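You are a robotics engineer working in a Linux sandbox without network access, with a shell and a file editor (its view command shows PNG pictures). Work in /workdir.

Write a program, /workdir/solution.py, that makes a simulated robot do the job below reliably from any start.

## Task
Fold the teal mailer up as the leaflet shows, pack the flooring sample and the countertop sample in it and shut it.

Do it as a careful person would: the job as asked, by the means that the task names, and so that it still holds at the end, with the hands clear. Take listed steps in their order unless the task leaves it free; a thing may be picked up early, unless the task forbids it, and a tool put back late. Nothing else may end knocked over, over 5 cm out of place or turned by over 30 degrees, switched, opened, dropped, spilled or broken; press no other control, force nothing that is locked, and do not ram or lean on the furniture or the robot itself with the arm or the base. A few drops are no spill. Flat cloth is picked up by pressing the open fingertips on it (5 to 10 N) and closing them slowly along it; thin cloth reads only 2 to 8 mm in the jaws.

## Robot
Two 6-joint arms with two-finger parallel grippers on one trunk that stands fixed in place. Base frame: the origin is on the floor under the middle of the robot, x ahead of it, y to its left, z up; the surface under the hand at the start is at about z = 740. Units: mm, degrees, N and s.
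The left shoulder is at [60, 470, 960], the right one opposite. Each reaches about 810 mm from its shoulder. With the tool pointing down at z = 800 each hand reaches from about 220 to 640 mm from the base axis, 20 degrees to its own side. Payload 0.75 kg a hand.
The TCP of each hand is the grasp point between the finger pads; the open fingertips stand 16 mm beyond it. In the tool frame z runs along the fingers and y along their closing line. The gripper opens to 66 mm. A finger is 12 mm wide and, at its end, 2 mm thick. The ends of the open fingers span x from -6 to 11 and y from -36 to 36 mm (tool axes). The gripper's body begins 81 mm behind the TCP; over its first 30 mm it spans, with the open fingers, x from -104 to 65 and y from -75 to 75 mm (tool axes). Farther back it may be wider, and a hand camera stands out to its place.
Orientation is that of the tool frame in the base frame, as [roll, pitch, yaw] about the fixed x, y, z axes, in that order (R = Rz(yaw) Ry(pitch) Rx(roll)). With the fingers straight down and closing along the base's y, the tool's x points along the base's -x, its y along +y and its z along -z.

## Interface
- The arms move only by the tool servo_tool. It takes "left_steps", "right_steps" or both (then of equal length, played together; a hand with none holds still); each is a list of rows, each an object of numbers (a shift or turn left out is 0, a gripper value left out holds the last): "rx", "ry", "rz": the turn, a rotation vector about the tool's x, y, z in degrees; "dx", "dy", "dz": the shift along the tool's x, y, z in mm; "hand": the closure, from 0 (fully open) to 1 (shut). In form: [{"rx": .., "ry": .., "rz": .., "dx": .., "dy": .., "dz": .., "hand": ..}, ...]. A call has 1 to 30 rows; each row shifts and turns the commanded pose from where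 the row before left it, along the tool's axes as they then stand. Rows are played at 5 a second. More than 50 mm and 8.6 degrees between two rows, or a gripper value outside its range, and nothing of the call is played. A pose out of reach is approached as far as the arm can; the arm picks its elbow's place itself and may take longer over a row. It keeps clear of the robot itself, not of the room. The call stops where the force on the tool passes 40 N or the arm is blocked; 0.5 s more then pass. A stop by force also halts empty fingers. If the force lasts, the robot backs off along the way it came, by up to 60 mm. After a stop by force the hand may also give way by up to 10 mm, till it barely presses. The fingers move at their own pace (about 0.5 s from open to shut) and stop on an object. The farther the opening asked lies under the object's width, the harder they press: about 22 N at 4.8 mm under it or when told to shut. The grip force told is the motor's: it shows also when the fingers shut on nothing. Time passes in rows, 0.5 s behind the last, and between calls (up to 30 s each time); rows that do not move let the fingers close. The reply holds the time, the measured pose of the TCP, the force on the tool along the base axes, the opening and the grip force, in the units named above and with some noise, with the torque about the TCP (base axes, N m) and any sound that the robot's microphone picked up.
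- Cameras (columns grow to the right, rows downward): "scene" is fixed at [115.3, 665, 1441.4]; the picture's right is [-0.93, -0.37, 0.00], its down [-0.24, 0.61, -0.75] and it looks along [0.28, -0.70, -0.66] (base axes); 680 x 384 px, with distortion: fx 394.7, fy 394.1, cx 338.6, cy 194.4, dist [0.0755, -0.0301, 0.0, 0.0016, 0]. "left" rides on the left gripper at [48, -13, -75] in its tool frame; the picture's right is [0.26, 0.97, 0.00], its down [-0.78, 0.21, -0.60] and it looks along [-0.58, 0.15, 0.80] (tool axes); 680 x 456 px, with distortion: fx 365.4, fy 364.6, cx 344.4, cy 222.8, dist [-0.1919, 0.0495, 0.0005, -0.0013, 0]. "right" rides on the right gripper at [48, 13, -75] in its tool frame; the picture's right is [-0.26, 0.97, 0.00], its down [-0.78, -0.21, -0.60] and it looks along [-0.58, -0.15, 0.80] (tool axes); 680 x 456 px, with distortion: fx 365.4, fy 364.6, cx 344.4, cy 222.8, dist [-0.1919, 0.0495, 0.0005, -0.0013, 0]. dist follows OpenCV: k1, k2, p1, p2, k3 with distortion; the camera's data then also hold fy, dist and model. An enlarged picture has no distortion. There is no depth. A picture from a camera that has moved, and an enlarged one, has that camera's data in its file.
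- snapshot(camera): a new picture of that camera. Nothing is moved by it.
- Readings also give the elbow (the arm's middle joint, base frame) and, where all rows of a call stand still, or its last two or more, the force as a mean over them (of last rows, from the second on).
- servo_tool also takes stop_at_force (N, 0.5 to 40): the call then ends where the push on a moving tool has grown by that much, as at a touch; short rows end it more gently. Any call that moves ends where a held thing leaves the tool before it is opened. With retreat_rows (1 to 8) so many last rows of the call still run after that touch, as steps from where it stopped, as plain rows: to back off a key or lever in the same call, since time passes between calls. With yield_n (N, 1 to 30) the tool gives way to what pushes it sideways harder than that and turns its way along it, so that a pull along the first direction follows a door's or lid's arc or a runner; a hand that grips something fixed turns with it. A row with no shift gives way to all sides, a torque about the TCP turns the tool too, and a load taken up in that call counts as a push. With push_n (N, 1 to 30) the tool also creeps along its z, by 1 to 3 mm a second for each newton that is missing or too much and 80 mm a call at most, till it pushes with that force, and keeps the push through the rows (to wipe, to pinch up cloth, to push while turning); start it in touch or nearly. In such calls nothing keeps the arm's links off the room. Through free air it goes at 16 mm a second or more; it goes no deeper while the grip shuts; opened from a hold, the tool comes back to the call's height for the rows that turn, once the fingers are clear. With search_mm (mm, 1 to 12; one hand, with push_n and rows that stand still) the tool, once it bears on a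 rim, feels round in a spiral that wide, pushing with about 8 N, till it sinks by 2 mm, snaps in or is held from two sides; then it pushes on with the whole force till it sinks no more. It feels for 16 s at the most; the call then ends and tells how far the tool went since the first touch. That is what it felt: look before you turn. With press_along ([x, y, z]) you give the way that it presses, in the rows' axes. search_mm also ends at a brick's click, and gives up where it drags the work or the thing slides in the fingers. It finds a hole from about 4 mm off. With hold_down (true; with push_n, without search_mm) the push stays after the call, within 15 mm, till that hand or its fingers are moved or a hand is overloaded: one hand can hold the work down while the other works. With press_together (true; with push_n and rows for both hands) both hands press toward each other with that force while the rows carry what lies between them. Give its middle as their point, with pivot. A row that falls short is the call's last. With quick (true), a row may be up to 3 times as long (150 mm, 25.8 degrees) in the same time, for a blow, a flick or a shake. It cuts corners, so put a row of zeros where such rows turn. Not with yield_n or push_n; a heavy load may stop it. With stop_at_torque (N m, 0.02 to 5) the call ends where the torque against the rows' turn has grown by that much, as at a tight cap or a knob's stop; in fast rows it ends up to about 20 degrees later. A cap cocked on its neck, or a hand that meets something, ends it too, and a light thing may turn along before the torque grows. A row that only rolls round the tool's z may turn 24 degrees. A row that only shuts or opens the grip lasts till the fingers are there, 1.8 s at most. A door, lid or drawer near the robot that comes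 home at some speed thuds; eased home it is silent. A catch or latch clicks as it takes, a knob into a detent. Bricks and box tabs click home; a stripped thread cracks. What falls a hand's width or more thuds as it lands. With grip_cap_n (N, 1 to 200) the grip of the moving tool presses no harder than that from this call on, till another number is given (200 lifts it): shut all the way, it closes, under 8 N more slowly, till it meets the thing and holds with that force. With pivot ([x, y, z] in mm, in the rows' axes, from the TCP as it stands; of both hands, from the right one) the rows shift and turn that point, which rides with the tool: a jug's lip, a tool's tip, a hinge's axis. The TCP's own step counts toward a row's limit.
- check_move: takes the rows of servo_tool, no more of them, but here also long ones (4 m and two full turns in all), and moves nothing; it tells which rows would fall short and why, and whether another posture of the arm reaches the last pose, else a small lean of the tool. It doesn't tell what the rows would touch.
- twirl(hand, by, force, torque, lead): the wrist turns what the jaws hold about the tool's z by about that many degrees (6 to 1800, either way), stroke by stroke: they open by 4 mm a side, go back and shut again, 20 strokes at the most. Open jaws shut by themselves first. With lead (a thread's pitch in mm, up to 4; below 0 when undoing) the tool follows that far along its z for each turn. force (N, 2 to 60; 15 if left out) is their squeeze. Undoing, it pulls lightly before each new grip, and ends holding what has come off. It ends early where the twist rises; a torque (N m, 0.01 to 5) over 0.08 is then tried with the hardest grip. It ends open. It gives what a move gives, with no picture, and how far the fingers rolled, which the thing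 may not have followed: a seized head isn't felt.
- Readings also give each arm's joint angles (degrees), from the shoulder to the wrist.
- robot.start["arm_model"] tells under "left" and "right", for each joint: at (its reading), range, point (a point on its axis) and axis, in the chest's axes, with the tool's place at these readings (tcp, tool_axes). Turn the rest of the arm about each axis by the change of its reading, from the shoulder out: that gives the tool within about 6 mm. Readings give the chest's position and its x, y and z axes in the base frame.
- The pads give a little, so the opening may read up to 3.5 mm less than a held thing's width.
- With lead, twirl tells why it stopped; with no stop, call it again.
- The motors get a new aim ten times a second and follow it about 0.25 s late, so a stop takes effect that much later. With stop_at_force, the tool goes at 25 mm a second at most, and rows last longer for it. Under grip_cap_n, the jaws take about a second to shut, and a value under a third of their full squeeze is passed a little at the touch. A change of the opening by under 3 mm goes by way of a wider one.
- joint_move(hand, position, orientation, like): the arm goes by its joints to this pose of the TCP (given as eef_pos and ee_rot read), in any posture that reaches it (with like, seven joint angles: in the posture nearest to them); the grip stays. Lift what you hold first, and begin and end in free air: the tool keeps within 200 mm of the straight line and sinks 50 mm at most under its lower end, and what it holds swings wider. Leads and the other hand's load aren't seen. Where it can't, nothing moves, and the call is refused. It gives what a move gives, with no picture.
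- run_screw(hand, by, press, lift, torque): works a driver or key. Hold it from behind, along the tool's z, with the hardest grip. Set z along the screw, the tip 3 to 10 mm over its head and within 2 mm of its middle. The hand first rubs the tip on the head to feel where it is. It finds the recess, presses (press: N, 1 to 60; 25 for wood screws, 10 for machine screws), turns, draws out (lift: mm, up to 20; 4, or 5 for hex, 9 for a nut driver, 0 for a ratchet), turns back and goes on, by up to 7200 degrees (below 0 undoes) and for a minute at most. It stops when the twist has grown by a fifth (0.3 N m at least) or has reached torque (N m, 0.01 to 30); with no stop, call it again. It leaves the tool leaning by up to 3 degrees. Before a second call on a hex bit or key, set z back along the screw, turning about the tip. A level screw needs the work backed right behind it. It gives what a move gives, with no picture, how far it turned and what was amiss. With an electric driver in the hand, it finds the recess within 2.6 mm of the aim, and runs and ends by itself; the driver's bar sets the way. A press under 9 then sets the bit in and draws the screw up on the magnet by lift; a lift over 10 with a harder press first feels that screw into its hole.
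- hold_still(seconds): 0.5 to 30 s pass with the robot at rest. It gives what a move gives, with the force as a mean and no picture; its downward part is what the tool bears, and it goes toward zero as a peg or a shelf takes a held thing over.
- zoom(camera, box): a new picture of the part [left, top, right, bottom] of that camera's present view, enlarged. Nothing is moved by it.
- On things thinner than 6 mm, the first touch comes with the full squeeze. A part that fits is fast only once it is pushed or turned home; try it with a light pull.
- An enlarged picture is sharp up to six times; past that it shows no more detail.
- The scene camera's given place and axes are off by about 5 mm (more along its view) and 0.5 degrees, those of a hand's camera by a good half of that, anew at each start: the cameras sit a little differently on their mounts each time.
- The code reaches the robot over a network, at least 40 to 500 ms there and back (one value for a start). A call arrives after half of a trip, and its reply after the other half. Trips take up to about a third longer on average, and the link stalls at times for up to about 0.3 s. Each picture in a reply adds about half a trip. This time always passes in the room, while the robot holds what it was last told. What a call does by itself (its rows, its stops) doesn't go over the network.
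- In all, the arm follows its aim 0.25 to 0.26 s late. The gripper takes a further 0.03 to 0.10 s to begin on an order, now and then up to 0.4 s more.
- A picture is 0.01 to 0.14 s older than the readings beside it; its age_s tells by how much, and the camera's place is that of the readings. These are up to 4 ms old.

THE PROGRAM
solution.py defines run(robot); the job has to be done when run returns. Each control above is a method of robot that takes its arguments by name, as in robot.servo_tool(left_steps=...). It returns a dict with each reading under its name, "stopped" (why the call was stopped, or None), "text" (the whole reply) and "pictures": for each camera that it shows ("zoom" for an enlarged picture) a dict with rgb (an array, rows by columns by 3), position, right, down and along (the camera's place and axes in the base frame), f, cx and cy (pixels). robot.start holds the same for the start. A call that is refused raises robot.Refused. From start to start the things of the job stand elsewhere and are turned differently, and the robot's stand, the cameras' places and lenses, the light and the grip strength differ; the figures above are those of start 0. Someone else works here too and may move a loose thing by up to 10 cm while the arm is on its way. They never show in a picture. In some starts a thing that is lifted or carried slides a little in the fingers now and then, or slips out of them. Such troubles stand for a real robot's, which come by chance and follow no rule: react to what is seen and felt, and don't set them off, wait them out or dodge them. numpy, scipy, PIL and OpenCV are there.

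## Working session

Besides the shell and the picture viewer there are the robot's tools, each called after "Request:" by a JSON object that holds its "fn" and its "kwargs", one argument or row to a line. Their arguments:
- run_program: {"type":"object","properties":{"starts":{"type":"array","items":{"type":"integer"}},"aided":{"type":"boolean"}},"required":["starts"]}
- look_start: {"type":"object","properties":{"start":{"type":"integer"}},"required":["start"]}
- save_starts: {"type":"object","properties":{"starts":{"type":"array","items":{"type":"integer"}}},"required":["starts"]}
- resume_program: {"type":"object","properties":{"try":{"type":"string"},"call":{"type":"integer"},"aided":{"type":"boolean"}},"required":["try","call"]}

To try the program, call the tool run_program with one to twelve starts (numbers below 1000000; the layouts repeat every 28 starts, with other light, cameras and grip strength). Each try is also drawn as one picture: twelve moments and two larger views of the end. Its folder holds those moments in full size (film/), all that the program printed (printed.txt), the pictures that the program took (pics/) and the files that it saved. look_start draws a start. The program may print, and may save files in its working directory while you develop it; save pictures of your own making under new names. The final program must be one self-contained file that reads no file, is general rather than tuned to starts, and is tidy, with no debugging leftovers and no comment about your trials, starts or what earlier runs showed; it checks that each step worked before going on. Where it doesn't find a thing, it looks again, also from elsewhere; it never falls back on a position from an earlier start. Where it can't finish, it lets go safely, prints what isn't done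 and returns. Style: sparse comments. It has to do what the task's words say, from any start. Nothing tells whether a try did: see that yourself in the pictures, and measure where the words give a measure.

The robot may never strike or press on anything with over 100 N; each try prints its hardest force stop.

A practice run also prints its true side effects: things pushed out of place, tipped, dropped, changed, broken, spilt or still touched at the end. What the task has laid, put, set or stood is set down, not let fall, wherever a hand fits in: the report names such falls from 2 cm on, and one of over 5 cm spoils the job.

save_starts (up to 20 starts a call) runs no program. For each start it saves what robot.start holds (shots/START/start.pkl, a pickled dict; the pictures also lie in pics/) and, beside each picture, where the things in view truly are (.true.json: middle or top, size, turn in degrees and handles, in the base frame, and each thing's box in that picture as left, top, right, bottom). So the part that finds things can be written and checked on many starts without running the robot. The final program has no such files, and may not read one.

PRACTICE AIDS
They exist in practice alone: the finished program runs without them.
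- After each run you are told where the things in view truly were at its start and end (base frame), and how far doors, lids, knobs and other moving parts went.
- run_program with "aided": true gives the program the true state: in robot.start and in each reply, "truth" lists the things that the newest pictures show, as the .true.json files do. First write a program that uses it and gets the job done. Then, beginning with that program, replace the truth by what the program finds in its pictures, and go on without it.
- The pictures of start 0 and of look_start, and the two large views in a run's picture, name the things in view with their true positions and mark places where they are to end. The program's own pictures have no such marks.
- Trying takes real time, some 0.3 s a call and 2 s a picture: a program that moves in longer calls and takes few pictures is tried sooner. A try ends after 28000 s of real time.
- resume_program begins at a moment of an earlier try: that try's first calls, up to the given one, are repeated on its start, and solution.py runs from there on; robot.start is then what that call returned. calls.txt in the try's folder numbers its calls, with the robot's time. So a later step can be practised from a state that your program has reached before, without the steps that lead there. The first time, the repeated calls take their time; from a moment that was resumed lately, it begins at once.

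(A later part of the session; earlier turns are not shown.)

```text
truly, parts that move: teal mailer right inner wall turns from 90 (shut) to 0 (open) degrees: 0 at the start, 0 to 104.5 on the way, 87.4 at the end; teal mailer right wall top turns from 90 (shut) to 0 (open) degrees: 0 at the start, -0.3 to 98.1 on the way, 92 at the end; teal mailer right outer wall turns from 90 (shut) to 0 (open) degrees: -0 at the start, -0.2 to 90.9 on the way, 89.5 at the end; teal mailer right front ear turns from 90 (shut) to 0 (open) degrees: -0 at the start, -56 to 172 on the way, 89.5 at the end; teal mailer right back ear turns from 90 (shut) to 0 (open) degrees: 0 at the start, 0 to 172 on the way, 89.5 at the end; teal mailer left back ear turns from 90 (shut) to 0 (open) degrees: 0 at the start, 0 to 172 on the way, 89.5 at the end; teal mailer right lid wing turns from 90 (shut) to 0 (open) degrees: 0 at the start, 0 to 0.4 on the way, 0.2 at the end; teal mailer left lid wing turns from 90 (shut) to 0 (open) degrees: 0 at the start, 0 to 0.2 on the way, 0.2 at the end
FAILED packing the samples the flooring sample was not found
real 1934 t 1263

start 47: the program ran to its end; ended at 1364 s after 684 calls; force stops 0; side effects: mailer left back ear is still touched; picture: runs/082_start47/film.png
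truly, at the start (base frame, mm): teal mailer middle [255.0, -82.0, 741.0], turned -111.0 degrees; flooring sample middle [454.0, -344.0, 748.0], turned 153.0 degrees; teal mailer inside top [258.0, -84.0, 743.0], turned -111.0 degrees; countertop sample middle [351.0, 316.0, 748.0], turned 77.0 degrees; teal mailer right lid wing middle [381.0, -245.0, 741.0], turned to 0.0 degrees (shut 90.0, open 0.0); teal mailer left wall top middle [313.0, 69.0, 741.0], turned to 0.0 degrees (shut 90.0, open 0.0); teal mailer left inner wall middle [326.0, 102.0, 741.0], turned to 0.0 degrees (shut 90.0, open 0.0); teal mailer left outer wall middle [300.0, 35.0, 741.0], turned to -0.0 degrees (shut 90.0, open 0.0); teal mailer right back ear middle [295.0, -221.0, 741.0], turned to 0.0 degrees (shut 90.0, open 0.0); teal mailer left back ear middle [378.0, -7.0, 741.0], turned to 0.0 degrees (shut 90.0, open 0.0); teal mailer lid middle [419.0, -146.0, 741.0], turned to -0.0 degrees (shut 90.0, open 0.0); teal mailer tuck flap middle [497.0, -176.0, 741.0], turned to -0.0 degrees (shut 90.0, open 0.0); teal mailer left front ear middle [214.0, 57.0, 741.0], turned to -0.0 degrees (shut 90.0, open 0.0); teal mailer left lid wing middle [457.0, -47.0, 741.0], turned to 0.0 degrees (shut 90.0, open 0.0); teal mailer back wall middle [338.0, -114.0, 741.0], turned to -0.0 degrees (shut 90.0, open 0.0); teal mailer right wall top middle [196.0, -233.0, 741.0], turned to 0.0 degrees (shut 90.0, open 0.0)
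truly, at the end (base frame, mm): teal mailer middle [345.0, 15.0, 741.0], turned -57.0 degrees; flooring sample middle [454.0, -344.0, 748.0], turned 153.0 degrees; teal mailer inside top [348.0, 17.0, 743.0], turned -57.0 degrees; countertop sample middle [351.0, 316.0, 748.0], turned 77.0 degrees; teal mailer left back ear middle [320.0, 115.0, 774.0], turned to 72.5 degrees (shut 90.0, open 0.0); teal mailer left front ear middle [271.0, 69.0, 773.0], turned to 99.9 degrees (shut 90.0, open 0.0); teal mailer left outer wall middle [276.0, 121.0, 742.0], turned to 0.7 degrees (shut 90.0, open 0.0); teal mailer left wall top middle [257.0, 151.0, 742.0], turned to -0.0 degrees (shut 90.0, open 0.0); teal mailer left lid wing middle [363.0, 153.0, 852.0], turned to 0.1 degrees (shut 90.0, open 0.0); teal mailer left inner wall middle [238.0, 180.0, 749.0], turned to 10.6 degrees (shut 90.0, open 0.0); teal mailer right inner wall middle [403.0, -74.0, 810.0], turned to 72.1 degrees (shut 90.0, open 0.0); teal mailer back wall middle [393.0, 47.0, 774.0], turned to 87.5 degrees (shut 90.0, open 0.0); teal mailer right wall top middle [419.0, -99.0, 794.0], turned to 36.1 degrees (shut 90.0, open 0.0); teal mailer front wall middle [297.0, -16.0, 774.0], turned to 89.5 degrees (shut 90.0, open 0.0); teal mailer right front ear middle [368.0, -78.0, 773.0], turned to 89.7 degrees (shut 90.0, open 0.0); teal mailer lid middle [421.0, 65.0, 852.0], turned to -32.0 degrees (shut 90.0, open 0.0)
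truly, parts that move: teal mailer right lid wing turns from 90 (shut) to 0 (open) degrees: 0 at the start, 0 to 0.2 on the way, 0.1 at the end; teal mailer left wall top turns from 90 (shut) to 0 (open) degrees: 0 at the start, -0.3 to 2.2 on the way, -0 at the end; teal mailer left inner wall turns from 90 (shut) to 0 (open) degrees: 0 at the start, 0 to 30.2 on the way, 10.6 at the end; teal mailer left outer wall turns from 90 (shut) to 0 (open) degrees: -0 at the start, -0.1 to 0.9 on the way, 0.7 at the end; teal mailer right back ear turns from 90 (shut) to 0 (open) degrees: 0 at the start, 0 to 172 on the way, 91.9 at the end; teal mailer left back ear turns from 90 (shut) to 0 (open) degrees: 0 at the start, 0 to 172 on the way, 72.5 at the end; teal mailer lid turns from 90 (shut) to 0 (open) degrees: -0 at the start, -59.6 to 0.4 on the way, -32 at the end; teal mailer tuck flap turns from 90 (shut) to 0 (open) degrees: -0 at the start, -3.4 to -0 on the way, -1.5 at the end
FAILED right side wall could not lock the right side wall
real 2073 t 1363
```

```bash
cd /workdir && cp -r src dev/src_082
python3 dev/lg.py '082_start3[137]' s | cut -c1-120
```

```text
== 082_start31
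1 t0 M?  -> [0 finding the mailer]
53 t84 M310,-31,741/-95/0  -> [1 making room]
   56 floor >find_sample 434,-342,126 true 430,-350,126 1 0.00
   60 count >find_sample 182,490,0 true 243,302,23 0 0.00
   62 count >find_sample 192,545,90 true 243,302,23 0 0.00
   65 count >find_sample 198,506,90 true 243,302,23 0 0.00
   67 count >find_sample 258,526,180 true 243,302,23 0 0.00
   70 count >find_sample 182,490,0 true 243,302,23 0 0.00
   72 count >find_sample 192,545,90 true 243,302,23 0 0.00
   75 count >find_sample 246,306,30 true 243,302,23 0 0.00
   77 count >find_sample 246,301,30 true 243,302,23 0 0.00
   81 count >find_sample 438,-346,120 true 243,302,23 0 0.00
   83 count >find_sample 438,-346,130 true 243,302,23 0 0.00
   86 count >find_sample 430,-338,120 true 243,302,23 0 0.00
   88 count >find_sample 440,-348,120 true 243,302,23 0 0.00
   91 count >find_sample 430,-338,120 true 243,302,23 0 0.00
   93 count >find_sample 440,-348,120 true 243,302,23 0 0.00
   96 count >find_sample 430,-338,120 true 243,302,23 0 0.00
   98 count >find_sample 440,-348,120 true 243,302,23 0 0.00
   99 !! the countertop sample was not found make_room>locate>find_sample>rest
== 082_start33
1 t0 M?  -> [0 finding the mailer]
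53 t106 M279,18,741/-74/0  -> [1 making room]
   56 floor >find_sample 470,-98,165 true 258,-291,-12 0 0.00
   59 floor >find_sample 566,-18,30 true 258,-291,-12 0 0.00
   62 floor >find_sample 582,-154,90 true 258,-291,-12 0 0.00
   65 floor >find_sample 262,-290,165 true 258,-291,-12 0 0.00
   67 floor >find_sample 262,-290,165 true 258,-291,-12 0 0.00
   71 floor >find_sample 270,410,45 true 258,-291,-12 0 0.00
   73 floor >find_sample 270,415,45 true 258,-291,-12 0 0.00
   76 floor >find_sample 270,410,45 true 258,-291,-12 0 0.00
   78 floor >find_sample 270,415,45 true 258,-291,-12 0 0.00
   81 floor >find_sample 270,410,45 true 258,-291,-12 0 0.00
   83 floor >find_sample 270,415,45 true 258,-291,-12 0 0.00
   86 floor >find_sample 278,418,45 true 258,-291,-12 0 0.00
   88 floor >find_sample 268,413,55 true 258,-291,-12 0 0.00
   89 !! the flooring sample was not found make_room>locate>find_sample>rest
== 082_start37
1 t0 M?  -> [0 finding the mailer]
53 t91 M338,37,741/-122/0  -> [1 making room]
   56 floor >find_sample 558,-458,90 true 397,-308,5 0 0.00
   58 floor >find_sample 618,-478,90 true 397,-308,5 0 0.00
   61 floor >find_sample 422,-498,0 true 397,-308,5 0 0.00
   63 floor >find_sample 362,-448,80 true 397,-308,5 0 0.00
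   66 floor >find_sample 398,-314,0 true 397,-308,5 0 0.00
   68 floor >find_sample 338,-259,80 true 397,-308,5 0 0.00
   71 floor >find_sample 398,-306,0 true 397,-308,5 0 0.00
   73 floor >find_sample 338,-246,80 true 397,-308,5 0 0.00
   77 floor >find_sample 486,330,135 true 397,-308,5 0 0.00
   79 floor >find_sample 486,330,135 true 397,-308,5 0 0.00
   82 floor >find_sample 478,338,135 true 397,-308,5 0 0.00
   84 floor >find_sample 488,328,135 true 397,-308,5 0 0.00
   87 floor >find_sample 510,250,90 true 397,-308,5 0 0.00
   89 floor >find_sample 460,290,230 true 397,-308,5 0 0.00
   92 floor >find_sample 470,338,120 true 397,-308,5 0 0.00
   94 floor >find_sample 485,328,130 true 397,-308,5 0 0.00
   95 !! the flooring sample was not found make_room>locate>find_sample>rest
```

```bash
cd /workdir && ls && ls dev && wc -l src/*.py && cat src/a_arms.py
```

```text
dev
pics
runs
shots
solution.py
src
start0
CAL.pkl
D4.pkl
D77.pkl
a1.py
a2.py
a3.py
a4.py
a5.py
a6.py
a7.py
a8.py
a9.py
b1.py
b2.py
b3.py
base.py
blank.png
c1.py
c2.py
c3.py
c4.py
c5.py
dry.py
dry2.py
dry3.py
e1.py
e10.py
e11.py
e2.py
e3.py
e4.py
e5.py
e5b.py
e6.py
e7.py
e8.py
e9.py
ed.py
geo.py
h1.py
h2.py
lg.py
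lib0.py
lib1.py
lib2.py
lp.py
mk.py
mont.py
ov.py
ov0.png
ov1.png
over.py
p1.py
pv.py
q.py
s1.py
s2.py
s3.py
s4.py
s5.py
s6.py
s9.py
sol_081.py
src_081
src_082
t.png
t1.png
t1.py
v1.py
v10.py
v11.py
v2.py
v3.py
v4.py
v5.py
v6.py
v7.py
v8.py
v9.py
vp.py
w1.py
w2.py
w3.py
x1.py
x_force.py
  361 src/a_arms.py
  264 src/b_vision.py
  199 src/c_sight.py
  805 src/d_job.py
 1629 total
"""Folds the teal mailer, packs the two samples in it and shuts it.

Units are mm, degrees and N. Points on the mailer are (u, v, z) from the middle of its floor:
u to the right, v toward the lid, z up from the table. A side is +1 (right) or -1 (left).
"""
from collections import namedtuple
from contextlib import suppress

import cv2
import numpy as np
from scipy.spatial.transform import Rotation

TABLE = 740.0
PLATE_EDGE, PLATE_TOP = 180.0, 833.0
UP = np.array([0.0, 0.0, 1.0])
FREE = np.zeros(3)
RIGHT, LEFT = 1, -1
NAME = {RIGHT: 'right', LEFT: 'left'}


class Failed(Exception):
    """A step did not work out."""


# ---------------------------------------------------------------- geometry

def unit(v):
    v = np.asarray(v, float)
    return v / np.linalg.norm(v)


def cs(degrees):
    return np.cos(np.radians(degrees)), np.sin(np.radians(degrees))


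def turn(vector):
    """The rotation matrix of a rotation vector in degrees."""
    return cv2.Rodrigues(np.radians(np.asarray(vector, float)))[0]


def rot(axis, degrees):
    return turn(unit(axis) * degrees)


def frame(z, x):
    z = unit(z)
    x = unit(x - z * np.dot(x, z))
    return np.c_[x, np.cross(z, x), z]


def wrap(degrees, period=360):
    return (degrees + period / 2) % period - period / 2


# ---------------------------------------------------------------- arms

UPPER_ARM, FOREARM, HAND_LENGTH = np.array([59.55, 0, 300]), 300.0, 199.8
FLANGE = np.array([[0.0, 0, 1], [0, 1, 0], [-1, 0, 0]])
TIP = np.array([5.5, 0, 16])
OPENING = 66.0
# The joints' give under a load (degrees per N m), their sag and their friction (degrees).
GIVE = np.array([.2, .2, .16, .8, .42, 1])
SAG = np.array([0, .16, .13, 0, 0, 0])
FRICTION = np.array([.2, .42, .2, .22, .3, .25])

# A waypoint of the fingertips; what is left as None stays as it was.
Way = namedtuple('Way', 'point axes gap force', defaults=(None, None, None))
Row = namedtuple('Row', 'point axes gap')


def shoulder(side):
    return np.array([60, -470 * side, 960.0])


def links(side, q):
    """The elbow, the wrist and the tool's axes at joint angles q."""
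    axes = turn((0, 0, side * q[0])) @ turn((0, q[1], 0))
    elbow = shoulder(side) + axes @ UPPER_ARM
    axes = axes @ turn((0, q[2] - 90, 0))
    wrist = elbow + axes[:, 0] * FOREARM
    return elbow, wrist, axes @ turn((side * q[3], 0, 0)) @ turn((0, q[4], 0)) @ turn((side * q[5], 0, 0)) @ FLANGE


def forward(side, q):
    _, wrist, axes = links(side, q)
    return wrist + axes[:, 2] * HAND_LENGTH, axes


def inverse(side, point, axes, near):
    w = point - axes[:, 2] * HAND_LENGTH - shoulder(side)
    upper, crank = np.linalg.norm(UPPER_ARM), np.arctan2(UPPER_ARM[0], UPPER_ARM[2])
    bend = np.arccos(np.clip((w @ w - upper ** 2 - FOREARM ** 2) / (2 * upper * FOREARM), -1, 1))
    lean = np.arctan2(np.hypot(*w[:2]), w[2]) - np.arctan2(FOREARM * np.sin(bend), upper + FOREARM * np.cos(bend))
    waist, q2, q3 = np.degrees([np.arctan2(w[1], w[0]), lean - crank, bend + crank])
    m = (turn((0, 0, waist)) @ turn((0, q2 + q3 - 90, 0))).T @ axes @ FLANGE.T
    q4, q5, q6 = np.degrees([np.arctan2(m[1, 0], -m[2, 0]), np.arccos(np.clip(m[0, 0], -1, 1)),
                             np.arctan2(m[0, 1], m[0, 2])])
    postures = [near + wrap(np.array([side * waist, q2, q3, side * (q4 + flip), sign * q5, side * (q6 + flip)]) - near)
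                for sign, flip in ((1, 0), (-1, 180))]
    return min(postures, key=lambda q: np.abs(q - near).sum())


def base_shift(side, offsets, error):
    """How far an arm's base is off, given its joints' offsets and its tool's error over the middle of the table."""
    q = np.array([54, 45, 75, 0, 60, 54.0])
    return error + forward(side, q)[0] - forward(side, q + offsets)[0]


def gravity(q):
    """The torque of the arm's weight on each joint, in N m."""
    (c2, s2), (c3, s3), (c5, s5) = cs(q[1]), cs(q[1] + q[2] - 90), cs(q[4])
    at_elbow = 1.325 * FOREARM * c3 + 71 * (c3 * c5 - s3 * s5 * cs(q[3])[0])
    return .00981 * np.array([0, 2.18 * (UPPER_ARM[0] * c2 + UPPER_ARM[2] * s2) + at_elbow, at_elbow, 0, 0, 0])


class Arm:
    """One arm: where its fingertips are, and the commands that bring its soft joints to an aim."""

    def __init__(self, side, reply):
        self.side, self.name = side, NAME[side]
        self.tip = TIP
        self.offsets, self.shift = np.zeros(6), np.zeros(3)
        self.read(reply)
        self.opening = min(self.gap, OPENING)
        self.aim = self.q.copy()
        self.slack, self.bias, self.load = np.zeros((3, 6))
        self.command = self.row()

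    def read(self, reply):
        axes = Rotation.from_euler('xyz', reply[self.name + '_ee_rot'], degrees=True).as_matrix()
        angles = np.delete(reply[self.name + '_joint angles'], 2)
        self.q = inverse(self.side, np.array(reply[self.name + '_eef_pos']), axes, angles)
        self.gap = reply[self.name + '_finger_gap']

    def pose(self, q):
        point, axes = forward(self.side, q + self.offsets)
        return point + self.shift + axes @ self.tip, axes

    @property
    def point(self):
        return self.pose(self.q)[0]

    @property
    def goal(self):
        return self.pose(self.aim)[0]

    @property
    def axes(self):
        return self.pose(self.aim)[1]

    def joints(self, point, axes, near):
        return inverse(self.side, point - self.shift - axes @ self.tip, axes, near + self.offsets) - self.offsets

    def stay(self):
        """Takes the place that the fingertips have got to as their aim."""
        self.aim = self.joints(self.point, self.axes, self.aim)
        return self.point

    def row(self):
        weight = gravity(self.aim)
        lead = self.slack * (FRICTION + .1 * np.abs(weight)) - SAG * weight + self.load + self.bias
        return Row(*forward(self.side, self.aim + lead), self.opening)

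    def torques(self, q, force):
        point = self.pose(q)[0]
        return np.array([(self.pose(q + .01 * d)[0] - point) @ force for d in np.eye(6)]) / np.radians(10)

    def path(self, end, end_axes, step, swing_step):
        """Joint angles along a straight line; the wrist rolls the long way round where its range asks for it."""
        start, axes = self.pose(self.aim)
        swing = Rotation.align_vectors(end_axes[:, 2], axes[:, 2])[0].as_rotvec(degrees=True)
        short = Rotation.from_matrix((turn(swing) @ axes).T @ end_axes).as_rotvec(degrees=True)[2]
        paths = []
        for twist in (short, short - 360 * np.sign(short)):
            count = np.ceil(max(1, np.linalg.norm(end - start) / step, np.linalg.norm([*swing, twist]) / swing_step))
            path = [self.aim]
            for t in np.arange(1, count + 1) / count:
                between = turn(swing * t) @ axes @ turn((0, 0, twist * t))
                path.append(self.joints(start + (end - start) * t, between, path[-1]))
            paths.append(np.array(path[1:]))
            if np.abs(paths[-1]).max() < 174:
                break
        return min(paths, key=lambda path: np.abs(path).max())

    def rows(self, ways, step, swing_step):
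        rows = []
        for way in (Way(*w) for w in ways):
            path = self.path(np.asarray(way.point, float), self.axes if way.axes is None else way.axes, step, swing_step)
            gaps = np.linspace(self.opening, self.opening if way.gap is None else way.gap, len(path) + 1)[1:]
            for q, gap in zip(path, gaps):
                load = self.load if way.force is None else GIVE * self.torques(q, way.force)
                growth = (load - self.load) * ((load - self.load) * load > 0)
                self.slack = np.clip(self.slack + (q - self.aim + growth) / .12, -1, 1)
                self.bias = self.bias * np.exp(-np.abs(q - self.aim).max() / 8)
                self.aim, self.load, self.opening = q, load, gap
                rows.append(self.row())
        return rows

    def spheres(self):
        """Spheres (x, y, z, radius) that cover the arm, to mask it in pictures."""
        elbow, wrist, axes = links(self.side, self.q + self.offsets)
        arm = [(*p, 48) for p in np.r_[np.linspace(shoulder(self.side), elbow, 8), np.linspace(elbow, wrist, 8)]]
        hand = [(0, 0, z, 45) for z in (-170, -130)] + [(-75, 0, -120, 38), (55, 0, -82, 26)]
        hand += [(0, y, -90, 28) for y in range(-60, 61, 30)]
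        hand += [(5.5 - .06 * s, k * (self.gap / 2 + 1 + .25 * s), 16 - s, 7 + .3 * s)
                 for s in (0, 5, 11, 18, 26, 36, 48, 62) for k in (1, -1)]
        hand = np.array(hand)
        return np.r_[arm, np.c_[wrist + (hand[:, :3] + UP * HAND_LENGTH) @ axes.T, hand[:, 3]]] + [*self.shift, 0]


class Arms:
    """Plays waypoints on both arms. Indexed by side."""

    def __init__(self, robot):
        self.robot = robot
        self.reply = robot.start
        self.arm = {side: Arm(side, robot.start) for side in NAME}
        self.heard = ''

    def __getitem__(self, side):
        return self.arm[side]

    def take(self, reply):
        self.reply = reply
        self.heard += reply.get('heard') or ''
        for arm in self.arm.values():
            arm.read(reply)

    def sync(self):
        """Sets both commanded poses anew, as any stop resets them."""
        for _ in range(3):
            stops = []
            for arm in self.arm.values():
                angles = Rotation.from_matrix(arm.command.axes).as_euler('xyz', degrees=True)
                with suppress(self.robot.Refused):
                    self.take(self.robot.joint_move(hand=arm.name, position=arm.command.point.tolist(),
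                                                    orientation=angles.tolist(), like=self.reply[arm.name + '_joint angles']))
                    stops.append(self.reply['stopped'])
            if not any(stops):
                break

    def steps(self, side, rows):
        steps, last = [], self[side].command
        for row in rows:
            shift = last.axes.T @ (row.point - last.point)
            spin = Rotation.from_matrix(last.axes.T @ row.axes).as_rotvec(degrees=True)
            steps.append(dict(zip(('dx', 'dy', 'dz', 'rx', 'ry', 'rz'), map(float, (*shift, *spin))),
                              hand=float(np.clip(1 - row.gap / OPENING, 0, 1))))
            last = row
        return steps

    def within_limits(self, side, rows):
        out = [self[side].command]
        for row in rows:
            last = out[-1]
            spin = Rotation.from_matrix(last.axes.T @ row.axes).as_rotvec(degrees=True)
            count = int(max(np.linalg.norm(row.point - last.point) / 49, np.linalg.norm(spin) / 8.5)) + 1
            out += [Row(last.point + (row.point - last.point) * t, last.axes @ turn(spin * t), row.gap)
                    for t in np.arange(1, count + 1) / count]
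        return out[1:]

    def play(self, rows, rest=0, **options):
        rows = {side: self.within_limits(side, r) for side, r in rows.items()}
        count = max(map(len, rows.values())) + rest
        rows = {side: r + r[-1:] * (count - len(r)) for side, r in rows.items()}
        done = 0
        while done < count:
            steps = {NAME[side] + '_steps': self.steps(side, r[done:done + 30]) for side, r in rows.items()}
            try:
                self.take(self.robot.servo_tool(**steps, **options))
            except self.robot.Refused as refusal:
                self.halt(str(refusal))
            stop = self.reply['stopped']
            if stop and 'held thing' not in stop:
                self.halt(stop)
            done = done + int(stop.split()[3]) if stop else min(done + 30, count)
            for side, r in rows.items():
                self[side].command = r[done - 1]
            if stop:
                self.sync()
            if 'out of reach' in self.reply['text']:
                self.halt('out of reach')

    def halt(self, why):
        for arm in self.arm.values():
            arm.aim, arm.opening = arm.q.copy(), arm.command.gap
            arm.slack, arm.bias, arm.load = np.zeros((3, 6))
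            arm.command = arm.row()
        self.sync()
        raise Failed('an arm was stopped: ' + why)

    def together(self, ways, step=30, swing=5.5, rest=0, **options):
        self.play({side: self[side].rows(w, step, swing) for side, w in ways.items()}, rest, **options)

    def go(self, side, *ways, **options):
        self.together({side: ways}, **options)

    def settle(self, side, tries=3, tolerance=.8):
        """Takes up what the joints' friction has left of the way to the aim."""
        arm = self[side]
        for _ in range(tries):
            if np.linalg.norm(arm.point - arm.goal) <= tolerance:
                break
            error = arm.aim - arm.q
            off = np.abs(error) > .06
            arm.bias = arm.bias + error * off * np.where(arm.slack * np.sign(error) > .6, 1, .5)
            arm.slack = np.where(off, np.sign(error), arm.slack)
            self.play({side: [arm.row()]})

    def calm(self, side):
        """Centres the command in the friction band, so that a resting arm does not creep."""
        self[side].slack = np.zeros(6)
        self.play({side: [self[side].row()]})

    def grip(self, side, gap=0, rest=3):
        self[side].opening = gap
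        self.play({side: [self[side].row()]}, rest, grip_cap_n=200)

    def press(self, side, force):
        self.go(side, (self[side].stay(), None, None, -force * UP))
        self.calm(side)

    def land(self, sides, force, step=2.5):
        """Lowers the fingertips till they sink no more, and presses them down."""
        start = {side: self[side].goal for side in sides}
        sinking = list(sides)
        for k in range(1, 14):
            height = {side: self[side].point[2] for side in sinking}
            self.together({side: [(start[side] - UP * k * step,)] for side in sinking})
            sinking = [side for side in sinking if k == 1 or height[side] - self[side].point[2] > .45 * step]
            if not sinking:
                break
        self.together({side: [(self[side].stay(), None, None, -force * UP)] for side in sides})

    def skim(self, side, end, height=1.4):
        """Moves a fingertip along just over the table, where it would stick if it touched."""
        arm, extra = self[side], 0
        spots = list(np.linspace(arm.goal, end, 7))
        for _ in range(20):
            self.go(side, (np.r_[spots[0][:2], TABLE + height + extra], None, None, FREE))
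            missing = TABLE + height - arm.point[2]
            extra += .7 * missing
            if extra < -8:
                raise Failed('the finger got on top of the card')
            if abs(missing) < .9:
                spots.pop(0)
            if not spots:
                break

    def release(self, side, gap=30, back=70):
        """Opens the fingers and draws them back."""
        arm = self[side]
        point = arm.goal
        self.go(side, (point, None, None, FREE), (point, None, gap), (point,), (point,), (point - arm.axes[:, 2] * back,))

    def lift(self, *sides, height=90):
        self.together({side: [(self[side].goal + 3 * UP, None, None, FREE), (np.r_[self[side].goal[:2], TABLE + height],)]
                       for side in sides})

    def wait(self, seconds):
        self.take(self.robot.hold_still(seconds=seconds))
```

```bash
cd /workdir && cat src/b_vision.py
```

```text
# ---------------------------------------------------------------- shapes

def mirrored(points):
    return [(-u, v) for u, v in points]


def symmetric(points):
    return points + mirrored(points)[::-1]


def blank():
    """The die-cut: for each panel its parent, a point on its crease, the way out from that, and its outline."""
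    panels = {
        'floor': (None, None, None, symmetric([(93.3, -56.6), (93.3, 56.6)])),
        'front': ('floor', (0, -56.6), (0, -1), symmetric([(90, -121.6), (90, -56.6)])),
        'back': ('floor', (0, 56.6), (0, 1), symmetric([(90, 56.6), (90, 121.8)])),
        'lid': ('back', (0, 121.8), (0, 1), symmetric([(81.8, 121.8), (81.8, 231)])),
        'tuck': ('lid', (0, 231), (0, 1), symmetric([(77, 231), (77, 270), (70.3, 283), (56, 290)])),
    }
    for side in NAME:
        for name, parent, crease, outline in (
            ('front ear', 'front', 90, [(90, -119), (114.5, -118.8), (140.2, -103.5), (140.2, -61), (90, -61)]),
            ('back ear', 'back', 90, [(90, 61), (140.2, 61), (140.2, 103.5), (114.5, 118.5), (90, 118.5)]),
            ('outer', 'floor', 93.3, [(93.3, -58), (158.3, -58), (158.3, 58), (93.3, 58)]),
            ('rim', ('outer', side), 158.3, [(158.3, -53.8), (165, -53.8), (165, 53.8), (158.3, 53.8)]),
            ('inner', ('rim', side), 165, [(165, -53.8), (226, -51.2), (226, 51.2), (165, 53.8)]),
            ('wing', 'lid', 81.8, [(81.8, 125), (100, 129), (122.5, 149.5), (136.5, 169), (136.5, 204), (81.8, 225)]),
        ):
            panels[name, side] = parent, (side * crease, 0), (side, 0), outline if side > 0 else mirrored(outline)[::-1]
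    return panels


def placed(axes, point):
    return np.r_[np.c_[axes, point], [[0, 0, 0, 1]]]


class Shape:
    """Flat faces with points along their edges. A state begins with x, y, z, two tilts and the yaw."""

    def __init__(self, outlines, half_thickness):
        self.outlines = [np.c_[outline, np.zeros(len(outline)), np.ones(len(outline))] for outline in outlines]
        self.half = half_thickness
        points = []
        for face, outline in enumerate(self.outlines):
            for a, b in zip(outline, np.roll(outline, -1, 0)):
                count = int(np.linalg.norm(b - a) / 6)
                points += [(face, a + (b - a) * (k + .5) / count, [*unit(b - a)]) for k in range(count)]
        self.face, self.points, self.tangents = map(np.array, zip(*points))

    @staticmethod
    def base(state):
        return placed(turn((0, 0, state[5])) @ turn((*state[3:5], 0)), state[:3])

    def edges(self, state, eye):
        """The edge points on the side that faces the eye, their tangents and the faces' normals toward the eye."""
        frames = self.frames(state)[self.face, :3]
        points = np.einsum('nij,nj->ni', frames, self.points)
        facing = np.sign(((eye - points) * frames[..., 2]).sum(1))[:, None]
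        tangents = np.einsum('nij,nj->ni', frames, self.tangents) * facing
        return points + frames[..., 2] * facing * self.half, tangents

    def covers(self, state, eye, points):
        """Whether the rays from the eye through the points meet the shape."""
        covered = np.zeros(points.shape[:-1], bool)
        for face, outline in zip(self.frames(state), self.outlines):
            origin, rays = (eye - face[:3, 3]) @ face[:3, :3], (points - eye) @ face[:3, :3]
            reach = (np.sign(origin[2]) * self.half - origin[2]) / (rays[..., 2] + 1e-9)
            sides = np.roll(outline, -1, 0) - outline
            inward = np.c_[-sides[:, 1], sides[:, 0]]
            spots = origin[:2] + rays[..., :2] * reach[..., None]
            covered |= (reach > 0) & (spots @ inward.T >= (outline[:, :2] * inward).sum(1)).all(-1)
        return covered

    def silhouette(self, state, eye):
        """The edge points on the outline as seen from the eye: their numbers, places and outward directions."""
        points, tangents = self.edges(state, eye)
        outward = np.cross(tangents, eye - points)
        outward /= np.linalg.norm(outward, axis=1)[:, None]
        covered = self.covers(state, eye, points[:, None] + outward[:, None] * np.array([2, 3.5, 6, -3])[:, None])
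        index = np.nonzero(~covered[:, :3].any(1) & covered[:, 3])[0]
        return index, points[index], outward[index]


class Mailer(Shape):
    """The state goes on with the angle of each crease."""
    colour, blur = 'teal', 1.6

    def __init__(self):
        self.panels = blank()
        self.index = {name: 5 + k for k, name in enumerate(self.panels) if k}
        super().__init__([panel[3] for panel in self.panels.values()], 1.5)

    def frames(self, state):
        frames = {'floor': self.base(state) @ placed(np.eye(3), 1.5 * UP)}
        for name, (parent, crease, out, _) in list(self.panels.items())[1:]:
            fold = turn(np.array([out[1], -out[0], 0]) * state[self.index[name]])
            crease = np.array([*crease, 0])
            frames[name] = frames[parent] @ placed(fold, crease - fold @ crease)
        return np.array(list(frames.values()))


class Block(Shape):
    """A sample, known by its top face."""
    colour, blur = 'warm', 3

    def __init__(self, name, length, width, height):
        self.name, self.length, self.width, self.height = name, length, width, height
        super().__init__([symmetric([(length / 2, -width / 2), (length / 2, width / 2)])], 0)

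    def frames(self, state):
        return (self.base(state) @ placed(np.eye(3), self.height * UP))[None]


MAILER = Mailer()
SAMPLES = {RIGHT: Block('flooring sample', 100, 48, 16), LEFT: Block('countertop sample', 85, 52, 17)}


# ---------------------------------------------------------------- pictures

class View:
    """A picture with its camera's pose, its colour maps and a mask of what the robot leaves clear."""

    def __init__(self, picture, arms, side, calibration):
        self.side = side
        u, _, vt = np.linalg.svd(np.c_[picture['right'], picture['down'], picture['along']])
        self.read_pose = placed(u @ vt, picture['position'])
        self.q = arms[side].q.copy() if side else None
        self.focal = np.array([picture['f'], picture.get('fy', picture['f'])])
        self.centre = np.array([picture['cx'], picture['cy']])
        self.dist = picture.get('dist', np.zeros(5))
        self.pose = self.corrected(calibration)
        red, green, blue = cv2.GaussianBlur(picture['rgb'].astype(np.float32), (0, 0), .8).transpose(2, 0, 1) + 6
        cast = np.median(np.clip(red / blue, .75, 1.15)[green < 1.25 * red])
        self.maps = {'teal': np.clip((np.log(green / red) - .22) / .36, 0, 1),
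                     'warm': np.clip(6 * (red - 1.12 * cast * blue) / np.percentile(green, 80), 0, 2)}
        self.clear = np.ones(red.shape, np.float32)
        spheres = np.r_[arms[LEFT].spheres(), arms[RIGHT].spheres()]
        pixels, scale = self.project(spheres[:, :3])
        for pixel, radius, k in zip(pixels, spheres[:, 3], scale):
            if 0 < k < self.focal[0] / (radius + 20):
                cv2.circle(self.clear, tuple(np.round(pixel).astype(int)), int(1.1 * k * radius + 2), 0, -1)

    def corrected(self, calibration):
        """The camera's true pose, given the errors of its mount and then those of its arm's joints."""
        mount = placed(turn(calibration[3:6]), calibration[:3])
        if not self.side:
            return self.read_pose @ mount
        read, true = (placed(*forward(self.side, q)[::-1]) for q in (self.q, self.q + calibration[6:12]))
        true[:3, 3] += base_shift(self.side, calibration[6:12], calibration[12:])
        return true @ np.linalg.inv(read) @ self.read_pose @ mount

    @property
    def eye(self):
        return self.pose[:3, 3]

    def project(self, points, pose=None):
        """The pixels of points, and the pixels per mm there (0 for points far outside the view)."""
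        pose = self.pose if pose is None else pose
        local = (points - pose[:3, 3]) @ pose[:3, :3]
        depth = np.maximum(local[..., 2], 1)
        x, y = np.clip(local[..., 0] / depth, -1.7, 1.7), np.clip(local[..., 1] / depth, -1.7, 1.7)
        k1, k2, p1, p2, _ = self.dist
        r2 = x * x + y * y
        gain = 1 + k1 * r2 + k2 * r2 * r2
        x, y = x * gain + 2 * p1 * x * y + p2 * (r2 + 2 * x * x), y * gain + p1 * (r2 + 2 * y * y) + 2 * p2 * x * y
        return np.stack([x, y], -1) * self.focal + self.centre, self.focal[0] / depth * (r2 < 2.8) * (depth > 1)

    @staticmethod
    def sample(image, pixels):
        pixels = pixels.astype(np.float32)
        return cv2.remap(image, pixels[..., 0], pixels[..., 1], cv2.INTER_LINEAR)

    def contrast(self, colour, inside, outside):
        """How much more of the colour there is at the inner points than at the outer ones, where both are clear."""
        pixels = self.project(inside)[0], self.project(outside)[0]
        clear = (self.sample(self.clear, pixels[0]) * self.sample(self.clear, pixels[1])) > .99
        rise = (PLATE_TOP - outside[..., 2]) / (self.eye[2] - outside[..., 2])
        clear &= (rise < 0) | (outside[..., 0] + rise * (self.eye[0] - outside[..., 0]) > PLATE_EDGE)
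        return (self.sample(self.maps[colour], pixels[0]) - self.sample(self.maps[colour], pixels[1])) * clear, clear

    def overlap(self, shape, state):
        """The area of the shape's picture that has its colour, less the area that has not, in square mm."""
        pixels, scale = self.project(shape.edges(state, self.eye)[0])
        mask = np.zeros(self.clear.shape, np.uint8)
        for face in range(len(shape.outlines)):
            cv2.fillPoly(mask, [np.round(8 * pixels[shape.face == face]).astype(np.int32)], 1, shift=3)
        return (mask * self.clear * (2 * self.maps[shape.colour] - 1)).sum() / max(scale.mean(), .3) ** 2

    def match(self, shape, state, radius):
        """Looks across the outline for the colour's edge, up to radius away."""
        index, points, outward = shape.silhouette(state, self.eye)
        if not len(index):
            return Match(self, index, np.zeros((0, 2)), np.zeros((0, 2)), 0)
        offsets = np.linspace(-radius, radius, 33)
        width = np.maximum(radius / 6, shape.blur / np.maximum(self.project(points)[1], .1))[:, None, None]
        line = points[:, None] + outward[:, None] * offsets[:, None]
        contrast, clear = self.contrast(shape.colour, line - outward[:, None] * width, line + outward[:, None] * width)
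        best = (contrast * (1 - .4 * (offsets / radius) ** 2)).argmax(1)
        rows = np.arange(len(index))
        seen = clear[:, 8:25].all(1)
        found = seen & (contrast[rows, best] > .35) & (best % 32 > 0)
        points, outward = line[rows, best][found], outward[found]
        pixels = self.project(points)[0]
        along = self.project(points + shape.edges(state, self.eye)[1][index[found]])[0] - pixels
        normals = along[:, ::-1] * [1, -1]
        normals /= ((self.project(points + outward)[0] - pixels) * normals).sum(1)[:, None]
        return Match(self, index[found], pixels, normals, seen.sum())


class Match(namedtuple('Match', 'view index pixels normals tried')):
    """Edge points of a shape found in a view."""

    def misses(self, shape, state, pose=None):
        points = shape.edges(state, self.view.eye)[0][self.index]
        return ((self.view.project(points, pose)[0] - self.pixels) * self.normals).sum(1)


def solve(misses, start, prior, spread, scale, rounds=2):
    """Robust least squares with a Gaussian prior."""
    x, free = start.copy(), np.nonzero(spread)[0]
    for _ in range(rounds):
        miss = misses(x)
        slopes = np.array([misses(x + .02 * np.eye(len(x))[k]) - miss for k in free]).T / .02
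        weights = .15 / (scale ** 2 + miss ** 2)
        information = slopes.T * weights @ slopes + np.diag(spread[free] ** -2.0)
        x[free] -= np.linalg.solve(information, slopes.T @ (weights * miss) + (x - prior)[free] / spread[free] ** 2)
    return x


Fit = namedtuple('Fit', 'state hits share matches')


def track(shape, views, prior, spread, radii=(14, 9, 6, 4, 3)):
    """Fits the shape's outline to the colour edges near it."""
    state = prior
    for radius in radii:
        matches = [view.match(shape, state, radius) for view in views]
        state = solve(lambda x: np.concatenate([m.misses(shape, x) for m in matches]), state, prior, spread, max(1, radius / 3))
    hits = sum((np.abs(m.misses(shape, state)) < 2.5).sum() for m in matches)
    return Fit(state, hits, hits / max(1, sum(m.tried for m in matches)), matches)


def search(shape, views, state, shifts, turns, margin):
    """The state, among those shifted and turned on the table, whose outline has the colour inside and not outside."""
    best = -np.inf, state
    for angle in turns:
        turned = state + np.eye(len(state))[5] * angle
        scores = np.zeros(len(shifts))
        for view in views:
            _, points, outward = shape.silhouette(turned, view.eye)
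            keep = slice(None, None, 1 + len(points) // 90)
            points, outward = points[keep] + shifts[:, None], outward[keep] * margin
            contrast, clear = view.contrast(shape.colour, points - outward, points + outward)
            scores += (np.minimum(contrast, 1) - .3 * clear).mean(1)
        if scores.max() > best[0]:
            best = scores.max(), turned + np.r_[shifts[scores.argmax()], np.zeros(len(state) - 3)]
    return best[1]


def grid(reach_x, reach_y, step):
    x, y = np.meshgrid(np.arange(-reach_x, reach_x + 1, step), np.arange(-reach_y, reach_y + 1, step))
    return np.c_[x.ravel(), y.ravel(), np.zeros(x.size)]
```

```bash
cd /workdir && cat src/c_sight.py
```

```text
# ---------------------------------------------------------------- keeping track of things

SCENE = 0
AHEAD = np.array([1.0, 0, 0])
# How far off a camera's mount (mm, degrees), an arm's joints (degrees) and its tool (mm) may be.
ERRORS = {SCENE: np.array([5, 5, 9, .5, .5, .5]),
          **dict.fromkeys(NAME, np.array([3, 3, 3, .35, .35, .35, 1.5, 1.5, 1.5, 3, 3, 3, 3, 5, 2]))}
# Poses that calibrate a hand: its place, the way it leans, by how much, and the side of its camera.
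# Directions are (ahead, outward, up).
TOUR = (((-50, 70, 60), (0, 1), 0, (0, 1)), ((10, 60, 160), (0, 1), 15, (-1, 0)),
        ((50, 130, 60), (0, 1), 0, (-1, 0)), ((70, 80, 90), (-1, 0), 25, (-1, 0)),
        ((60, 170, 80), (.5, 1), 45, (-1, 0)), ((70, 90, 140), (.3, 1), 60, (-1, 0)),
        ((40, 90, 140), (0, 1), 20, (-1, 0)), ((0, 30, 110), (0, 1), 28, (-.2, -1)),
        ((20, 100, 130), (0, 1), 10, (1, 1)), ((150, 80, 130), (0, 1), 25, (1, 0)))


def outward(side):
    return np.array([0.0, -side, 0])


def sided(side, ahead, out, up=0):
    return ahead * AHEAD + out * outward(side) + up * UP


def leaning(toward, degrees, camera):
    """Fingers down, the hand leaning over toward one direction, its camera on the side of another."""
    c, s = cs(degrees)
    return frame(-c * UP - s * unit(toward), np.asarray(camera, float))


def bent(state, angles):
    state = state.copy()
    for crease, angle in angles.items():
        state[MAILER.index[crease]] = angle
    return state


def anywhere(crease, expected, low, high):
    """Guesses for the angle of a crease, the expected one first."""
    return [{crease: angle} for angle in (expected, *range(low, high + 1, 10))]


class Sight:
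    """The cameras' calibration and the mailer's state as last seen."""

    def __init__(self, robot):
        self.robot, self.arms = robot, Arms(robot)
        self.calibration = {camera: np.zeros(len(spread)) for camera, spread in ERRORS.items()}
        self.state = np.r_[320, -20, TABLE, 0, 0, -90, np.zeros(len(MAILER.index))]
        self.scene = self.view(SCENE)

    def angle(self, crease):
        return self.state[MAILER.index[crease]]

    def view(self, camera):
        name = NAME.get(camera, 'scene')
        return View(self.robot.snapshot(camera=name)['pictures'][name], self.arms, camera, self.calibration[camera])

    def zoomed(self, shape, state):
        """The scene camera's view, enlarged around a thing."""
        pixels = self.scene.project(shape.edges(state, self.scene.eye)[0])[0]
        size = np.array(self.scene.clear.shape[::-1])
        low = np.clip(pixels.min(0) - 16, 0, size - 70)
        box = [int(k) for k in (*low, *np.clip(pixels.max(0) + 16, low + 60, size - 1))]
        picture = self.robot.zoom(camera='scene', box=box)['pictures']['zoom']
        return View(picture, self.arms, SCENE, self.calibration[SCENE])

    def rest(self, *sides, out=260, ahead=320):
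        """Takes hands to the sides, from where their cameras see the mailer."""
        for side in sides:
            self.arms[side].tip = TIP
        self.arms.together({side: [(sided(side, ahead, out, TABLE + 170), leaning(AHEAD, 0, outward(side)), OPENING, FREE)]
                            for side in sides}, swing=7, rest=1)

    def stand_back(self, *sides):
        """Takes hands to where their cameras see the mailer with its lid up."""
        for side in sides:
            self.arms[side].tip = TIP
        self.arms.together({side: [(sided(side, self.state[0] + 10, 335, TABLE + 220), leaning(outward(side), 24, outward(side)),
                                    OPENING, FREE)] for side in sides}, swing=7, rest=1)

    def outline(self, view):
        """The flat blank's outline in the view of a camera that is not yet calibrated."""
        state = search(MAILER, [view], self.state, grid(48, 48, 6), range(-12, 13, 3), 8)
        loose = abs(view.side)
        return track(MAILER, [view], state, np.r_[20, 20, 8 * loose, 3 * loose, 3 * loose, 8, np.zeros(len(state) - 6)])

    def find_blank(self):
        for out, ahead in ((260, 320), (180, 420), (340, 280)):
            self.rest(LEFT, RIGHT, out=out, ahead=ahead)
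            views = [self.view(camera) for camera in ERRORS]
            self.state[[0, 1, 5]] = 320, -20, -90
            self.state = search(MAILER, views, self.state, grid(156, 228, 12), range(-66, 67, 6), 12)
            if sum(fit.hits > 60 and fit.share > .7 for fit in map(self.outline, views)) > 1:
                return
        raise Failed('the mailer was not found')

    def tour(self):
        """Views of the blank from many postures of both arms, or None if it was moved meanwhile."""
        middle = np.r_[np.clip(self.state[:2], (290, -50), (340, 50)), TABLE]
        views = [self.zoomed(MAILER, self.state), self.view(LEFT), self.view(RIGHT)]
        for side in NAME:
            for place, toward, degrees, camera in TOUR:
                axes = leaning(sided(side, *toward), degrees, sided(side, *camera))
                self.arms.go(side, (middle + sided(side, *place), axes), swing=7, rest=2)
                views.append(self.view(side))
            self.rest(side)
        views.append(self.zoomed(MAILER, self.state))
        first, last = self.outline(views[0]), self.outline(views[-1])
        return views if np.abs(first.state - last.state).max() < 5 else None

    def adjust(self, matches, scales):
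        """Finds the cameras' and arms' errors, with the blank's place, that explain all the outlines seen."""
        cuts = np.cumsum([6, *map(len, ERRORS.values())])[:-1]

        def misses(x):
            place, *errors = np.split(x, cuts)
            state, errors = np.r_[place, self.state[6:]], dict(zip(ERRORS, errors))
            return np.concatenate([m.misses(MAILER, state, m.view.corrected(errors[m.view.side])) for m in matches])

        spread = np.concatenate([(30, 30, 0, 0, 0, 10), *ERRORS.values()])
        x = np.concatenate([self.state[:6], *self.calibration.values()])
        prior = x * (np.arange(len(x)) < 6)
        for scale in scales:
            x = solve(misses, x, prior, spread, scale, 1)
        self.state[:6], *errors = np.split(x, cuts)
        self.calibration = dict(zip(ERRORS, errors))
        return np.median(np.abs(misses(x)))

    def calibrate(self):
        for _ in range(3):
            self.find_blank()
            views = self.tour()
            if views is None:
                continue
            self.adjust([fit.matches[0] for fit in map(self.outline, views) if fit.share > .7], (30, 10, 3, 1.5))
            for view in (*views, self.scene):
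                view.pose = view.corrected(self.calibration[view.side])
            if self.adjust([view.match(MAILER, self.state, 4) for view in views], (1, 1)) < 1.2:
                break
        else:
            raise Failed('the cameras could not be calibrated on the mailer')
        for side in NAME:
            arm, errors = self.arms[side], self.calibration[side]
            arm.offsets, arm.shift = errors[6:12], base_shift(side, errors[6:12], errors[12:])

    def fit(self, views, state, guesses):
        """Picks the best of each list of guesses at creases, then fits the mailer's outline."""
        spread = np.r_[8, 8, .7, 1.2, 1.2, 3, np.where(state[6:] == 90, 0, 4)]
        for _ in range(2 if guesses else 1):
            for options in guesses:
                states = [bent(state, option) for option in options]
                scores = np.array([sum(view.overlap(MAILER, s) for view in views) for s in states])
                scores[0] += 150
                state = states[scores.argmax()]
                spread = bent(spread, dict.fromkeys(options[0], 10))
            state[2:5] = TABLE, 0, 0
            fit = track(MAILER, views, state, spread)
            state = fit.state
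        return fit

    def look(self, *guesses):
        """Brings the mailer's state up to date; tells how far it lay from where it was thought to be."""
        for _ in range(2):
            views = [self.zoomed(MAILER, self.state), self.view(LEFT), self.view(RIGHT)]
            fit = self.fit(views, self.state.copy(), guesses)
            if fit.share < .75:
                moved = search(MAILER, views, fit.state, grid(120, 120, 8), range(-35, 36, 5), 9)
                fit = max(fit, self.fit(views, moved, guesses), key=lambda f: f.hits)
            if fit.share > .5 and fit.hits > 40:
                shift, self.state = np.linalg.norm((fit.state - self.state)[[0, 1, 5]] * (1, 1, 2)), fit.state
                return shift
        raise Failed('the mailer was lost from sight')

    def fit_sample(self, shape, view, state, whole=True):
        """The sample's state if the view shows it near the given one, else None."""
        fit = track(shape, [view], state, np.array([10, 10, 1, 0, 0, 12]), (12, 9, 6, 4, 3))
        return fit.state if fit.share > .8 and fit.hits > (.86 if whole else .2) * len(shape.points) else None

    def find_sample(self, shape, side):
        """Looks for a sample on the table, on its own side first; gives its state."""
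        for hand in (side, -side):
            for ahead, out in ((360, 330), (440, 250), (350, 440), (300, 200)):
                self.arms.go(hand, (sided(hand, ahead, out, TABLE + 240), leaning(AHEAD, 25, -AHEAD), OPENING), swing=7, rest=2)
                view = self.view(hand)
                guess = search(shape, [view, self.view(SCENE)], np.r_[sided(hand, 390, 290, TABLE), 0, 0, 0],
                               grid(208, 272, 8), range(0, 180, 15), 6)
                state = self.fit_sample(shape, view, guess)
                if state is None and np.linalg.norm((guess[:3] - shoulder(hand))[:2]) < 530:
                    above = np.r_[np.clip(guess[0] - 15, 260, 520), guess[1], TABLE + 180]
                    self.arms.go(hand, (above, leaning(AHEAD, 0, -AHEAD)), swing=7, rest=2)
                    view = self.view(hand)
                    state = self.fit_sample(shape, view, search(shape, [view], guess, grid(60, 60, 5), range(0, 180, 10), 6))
                if state is not None:
                    return state
            self.rest(hand)
        raise Failed(f'the {shape.name} was not found')
```

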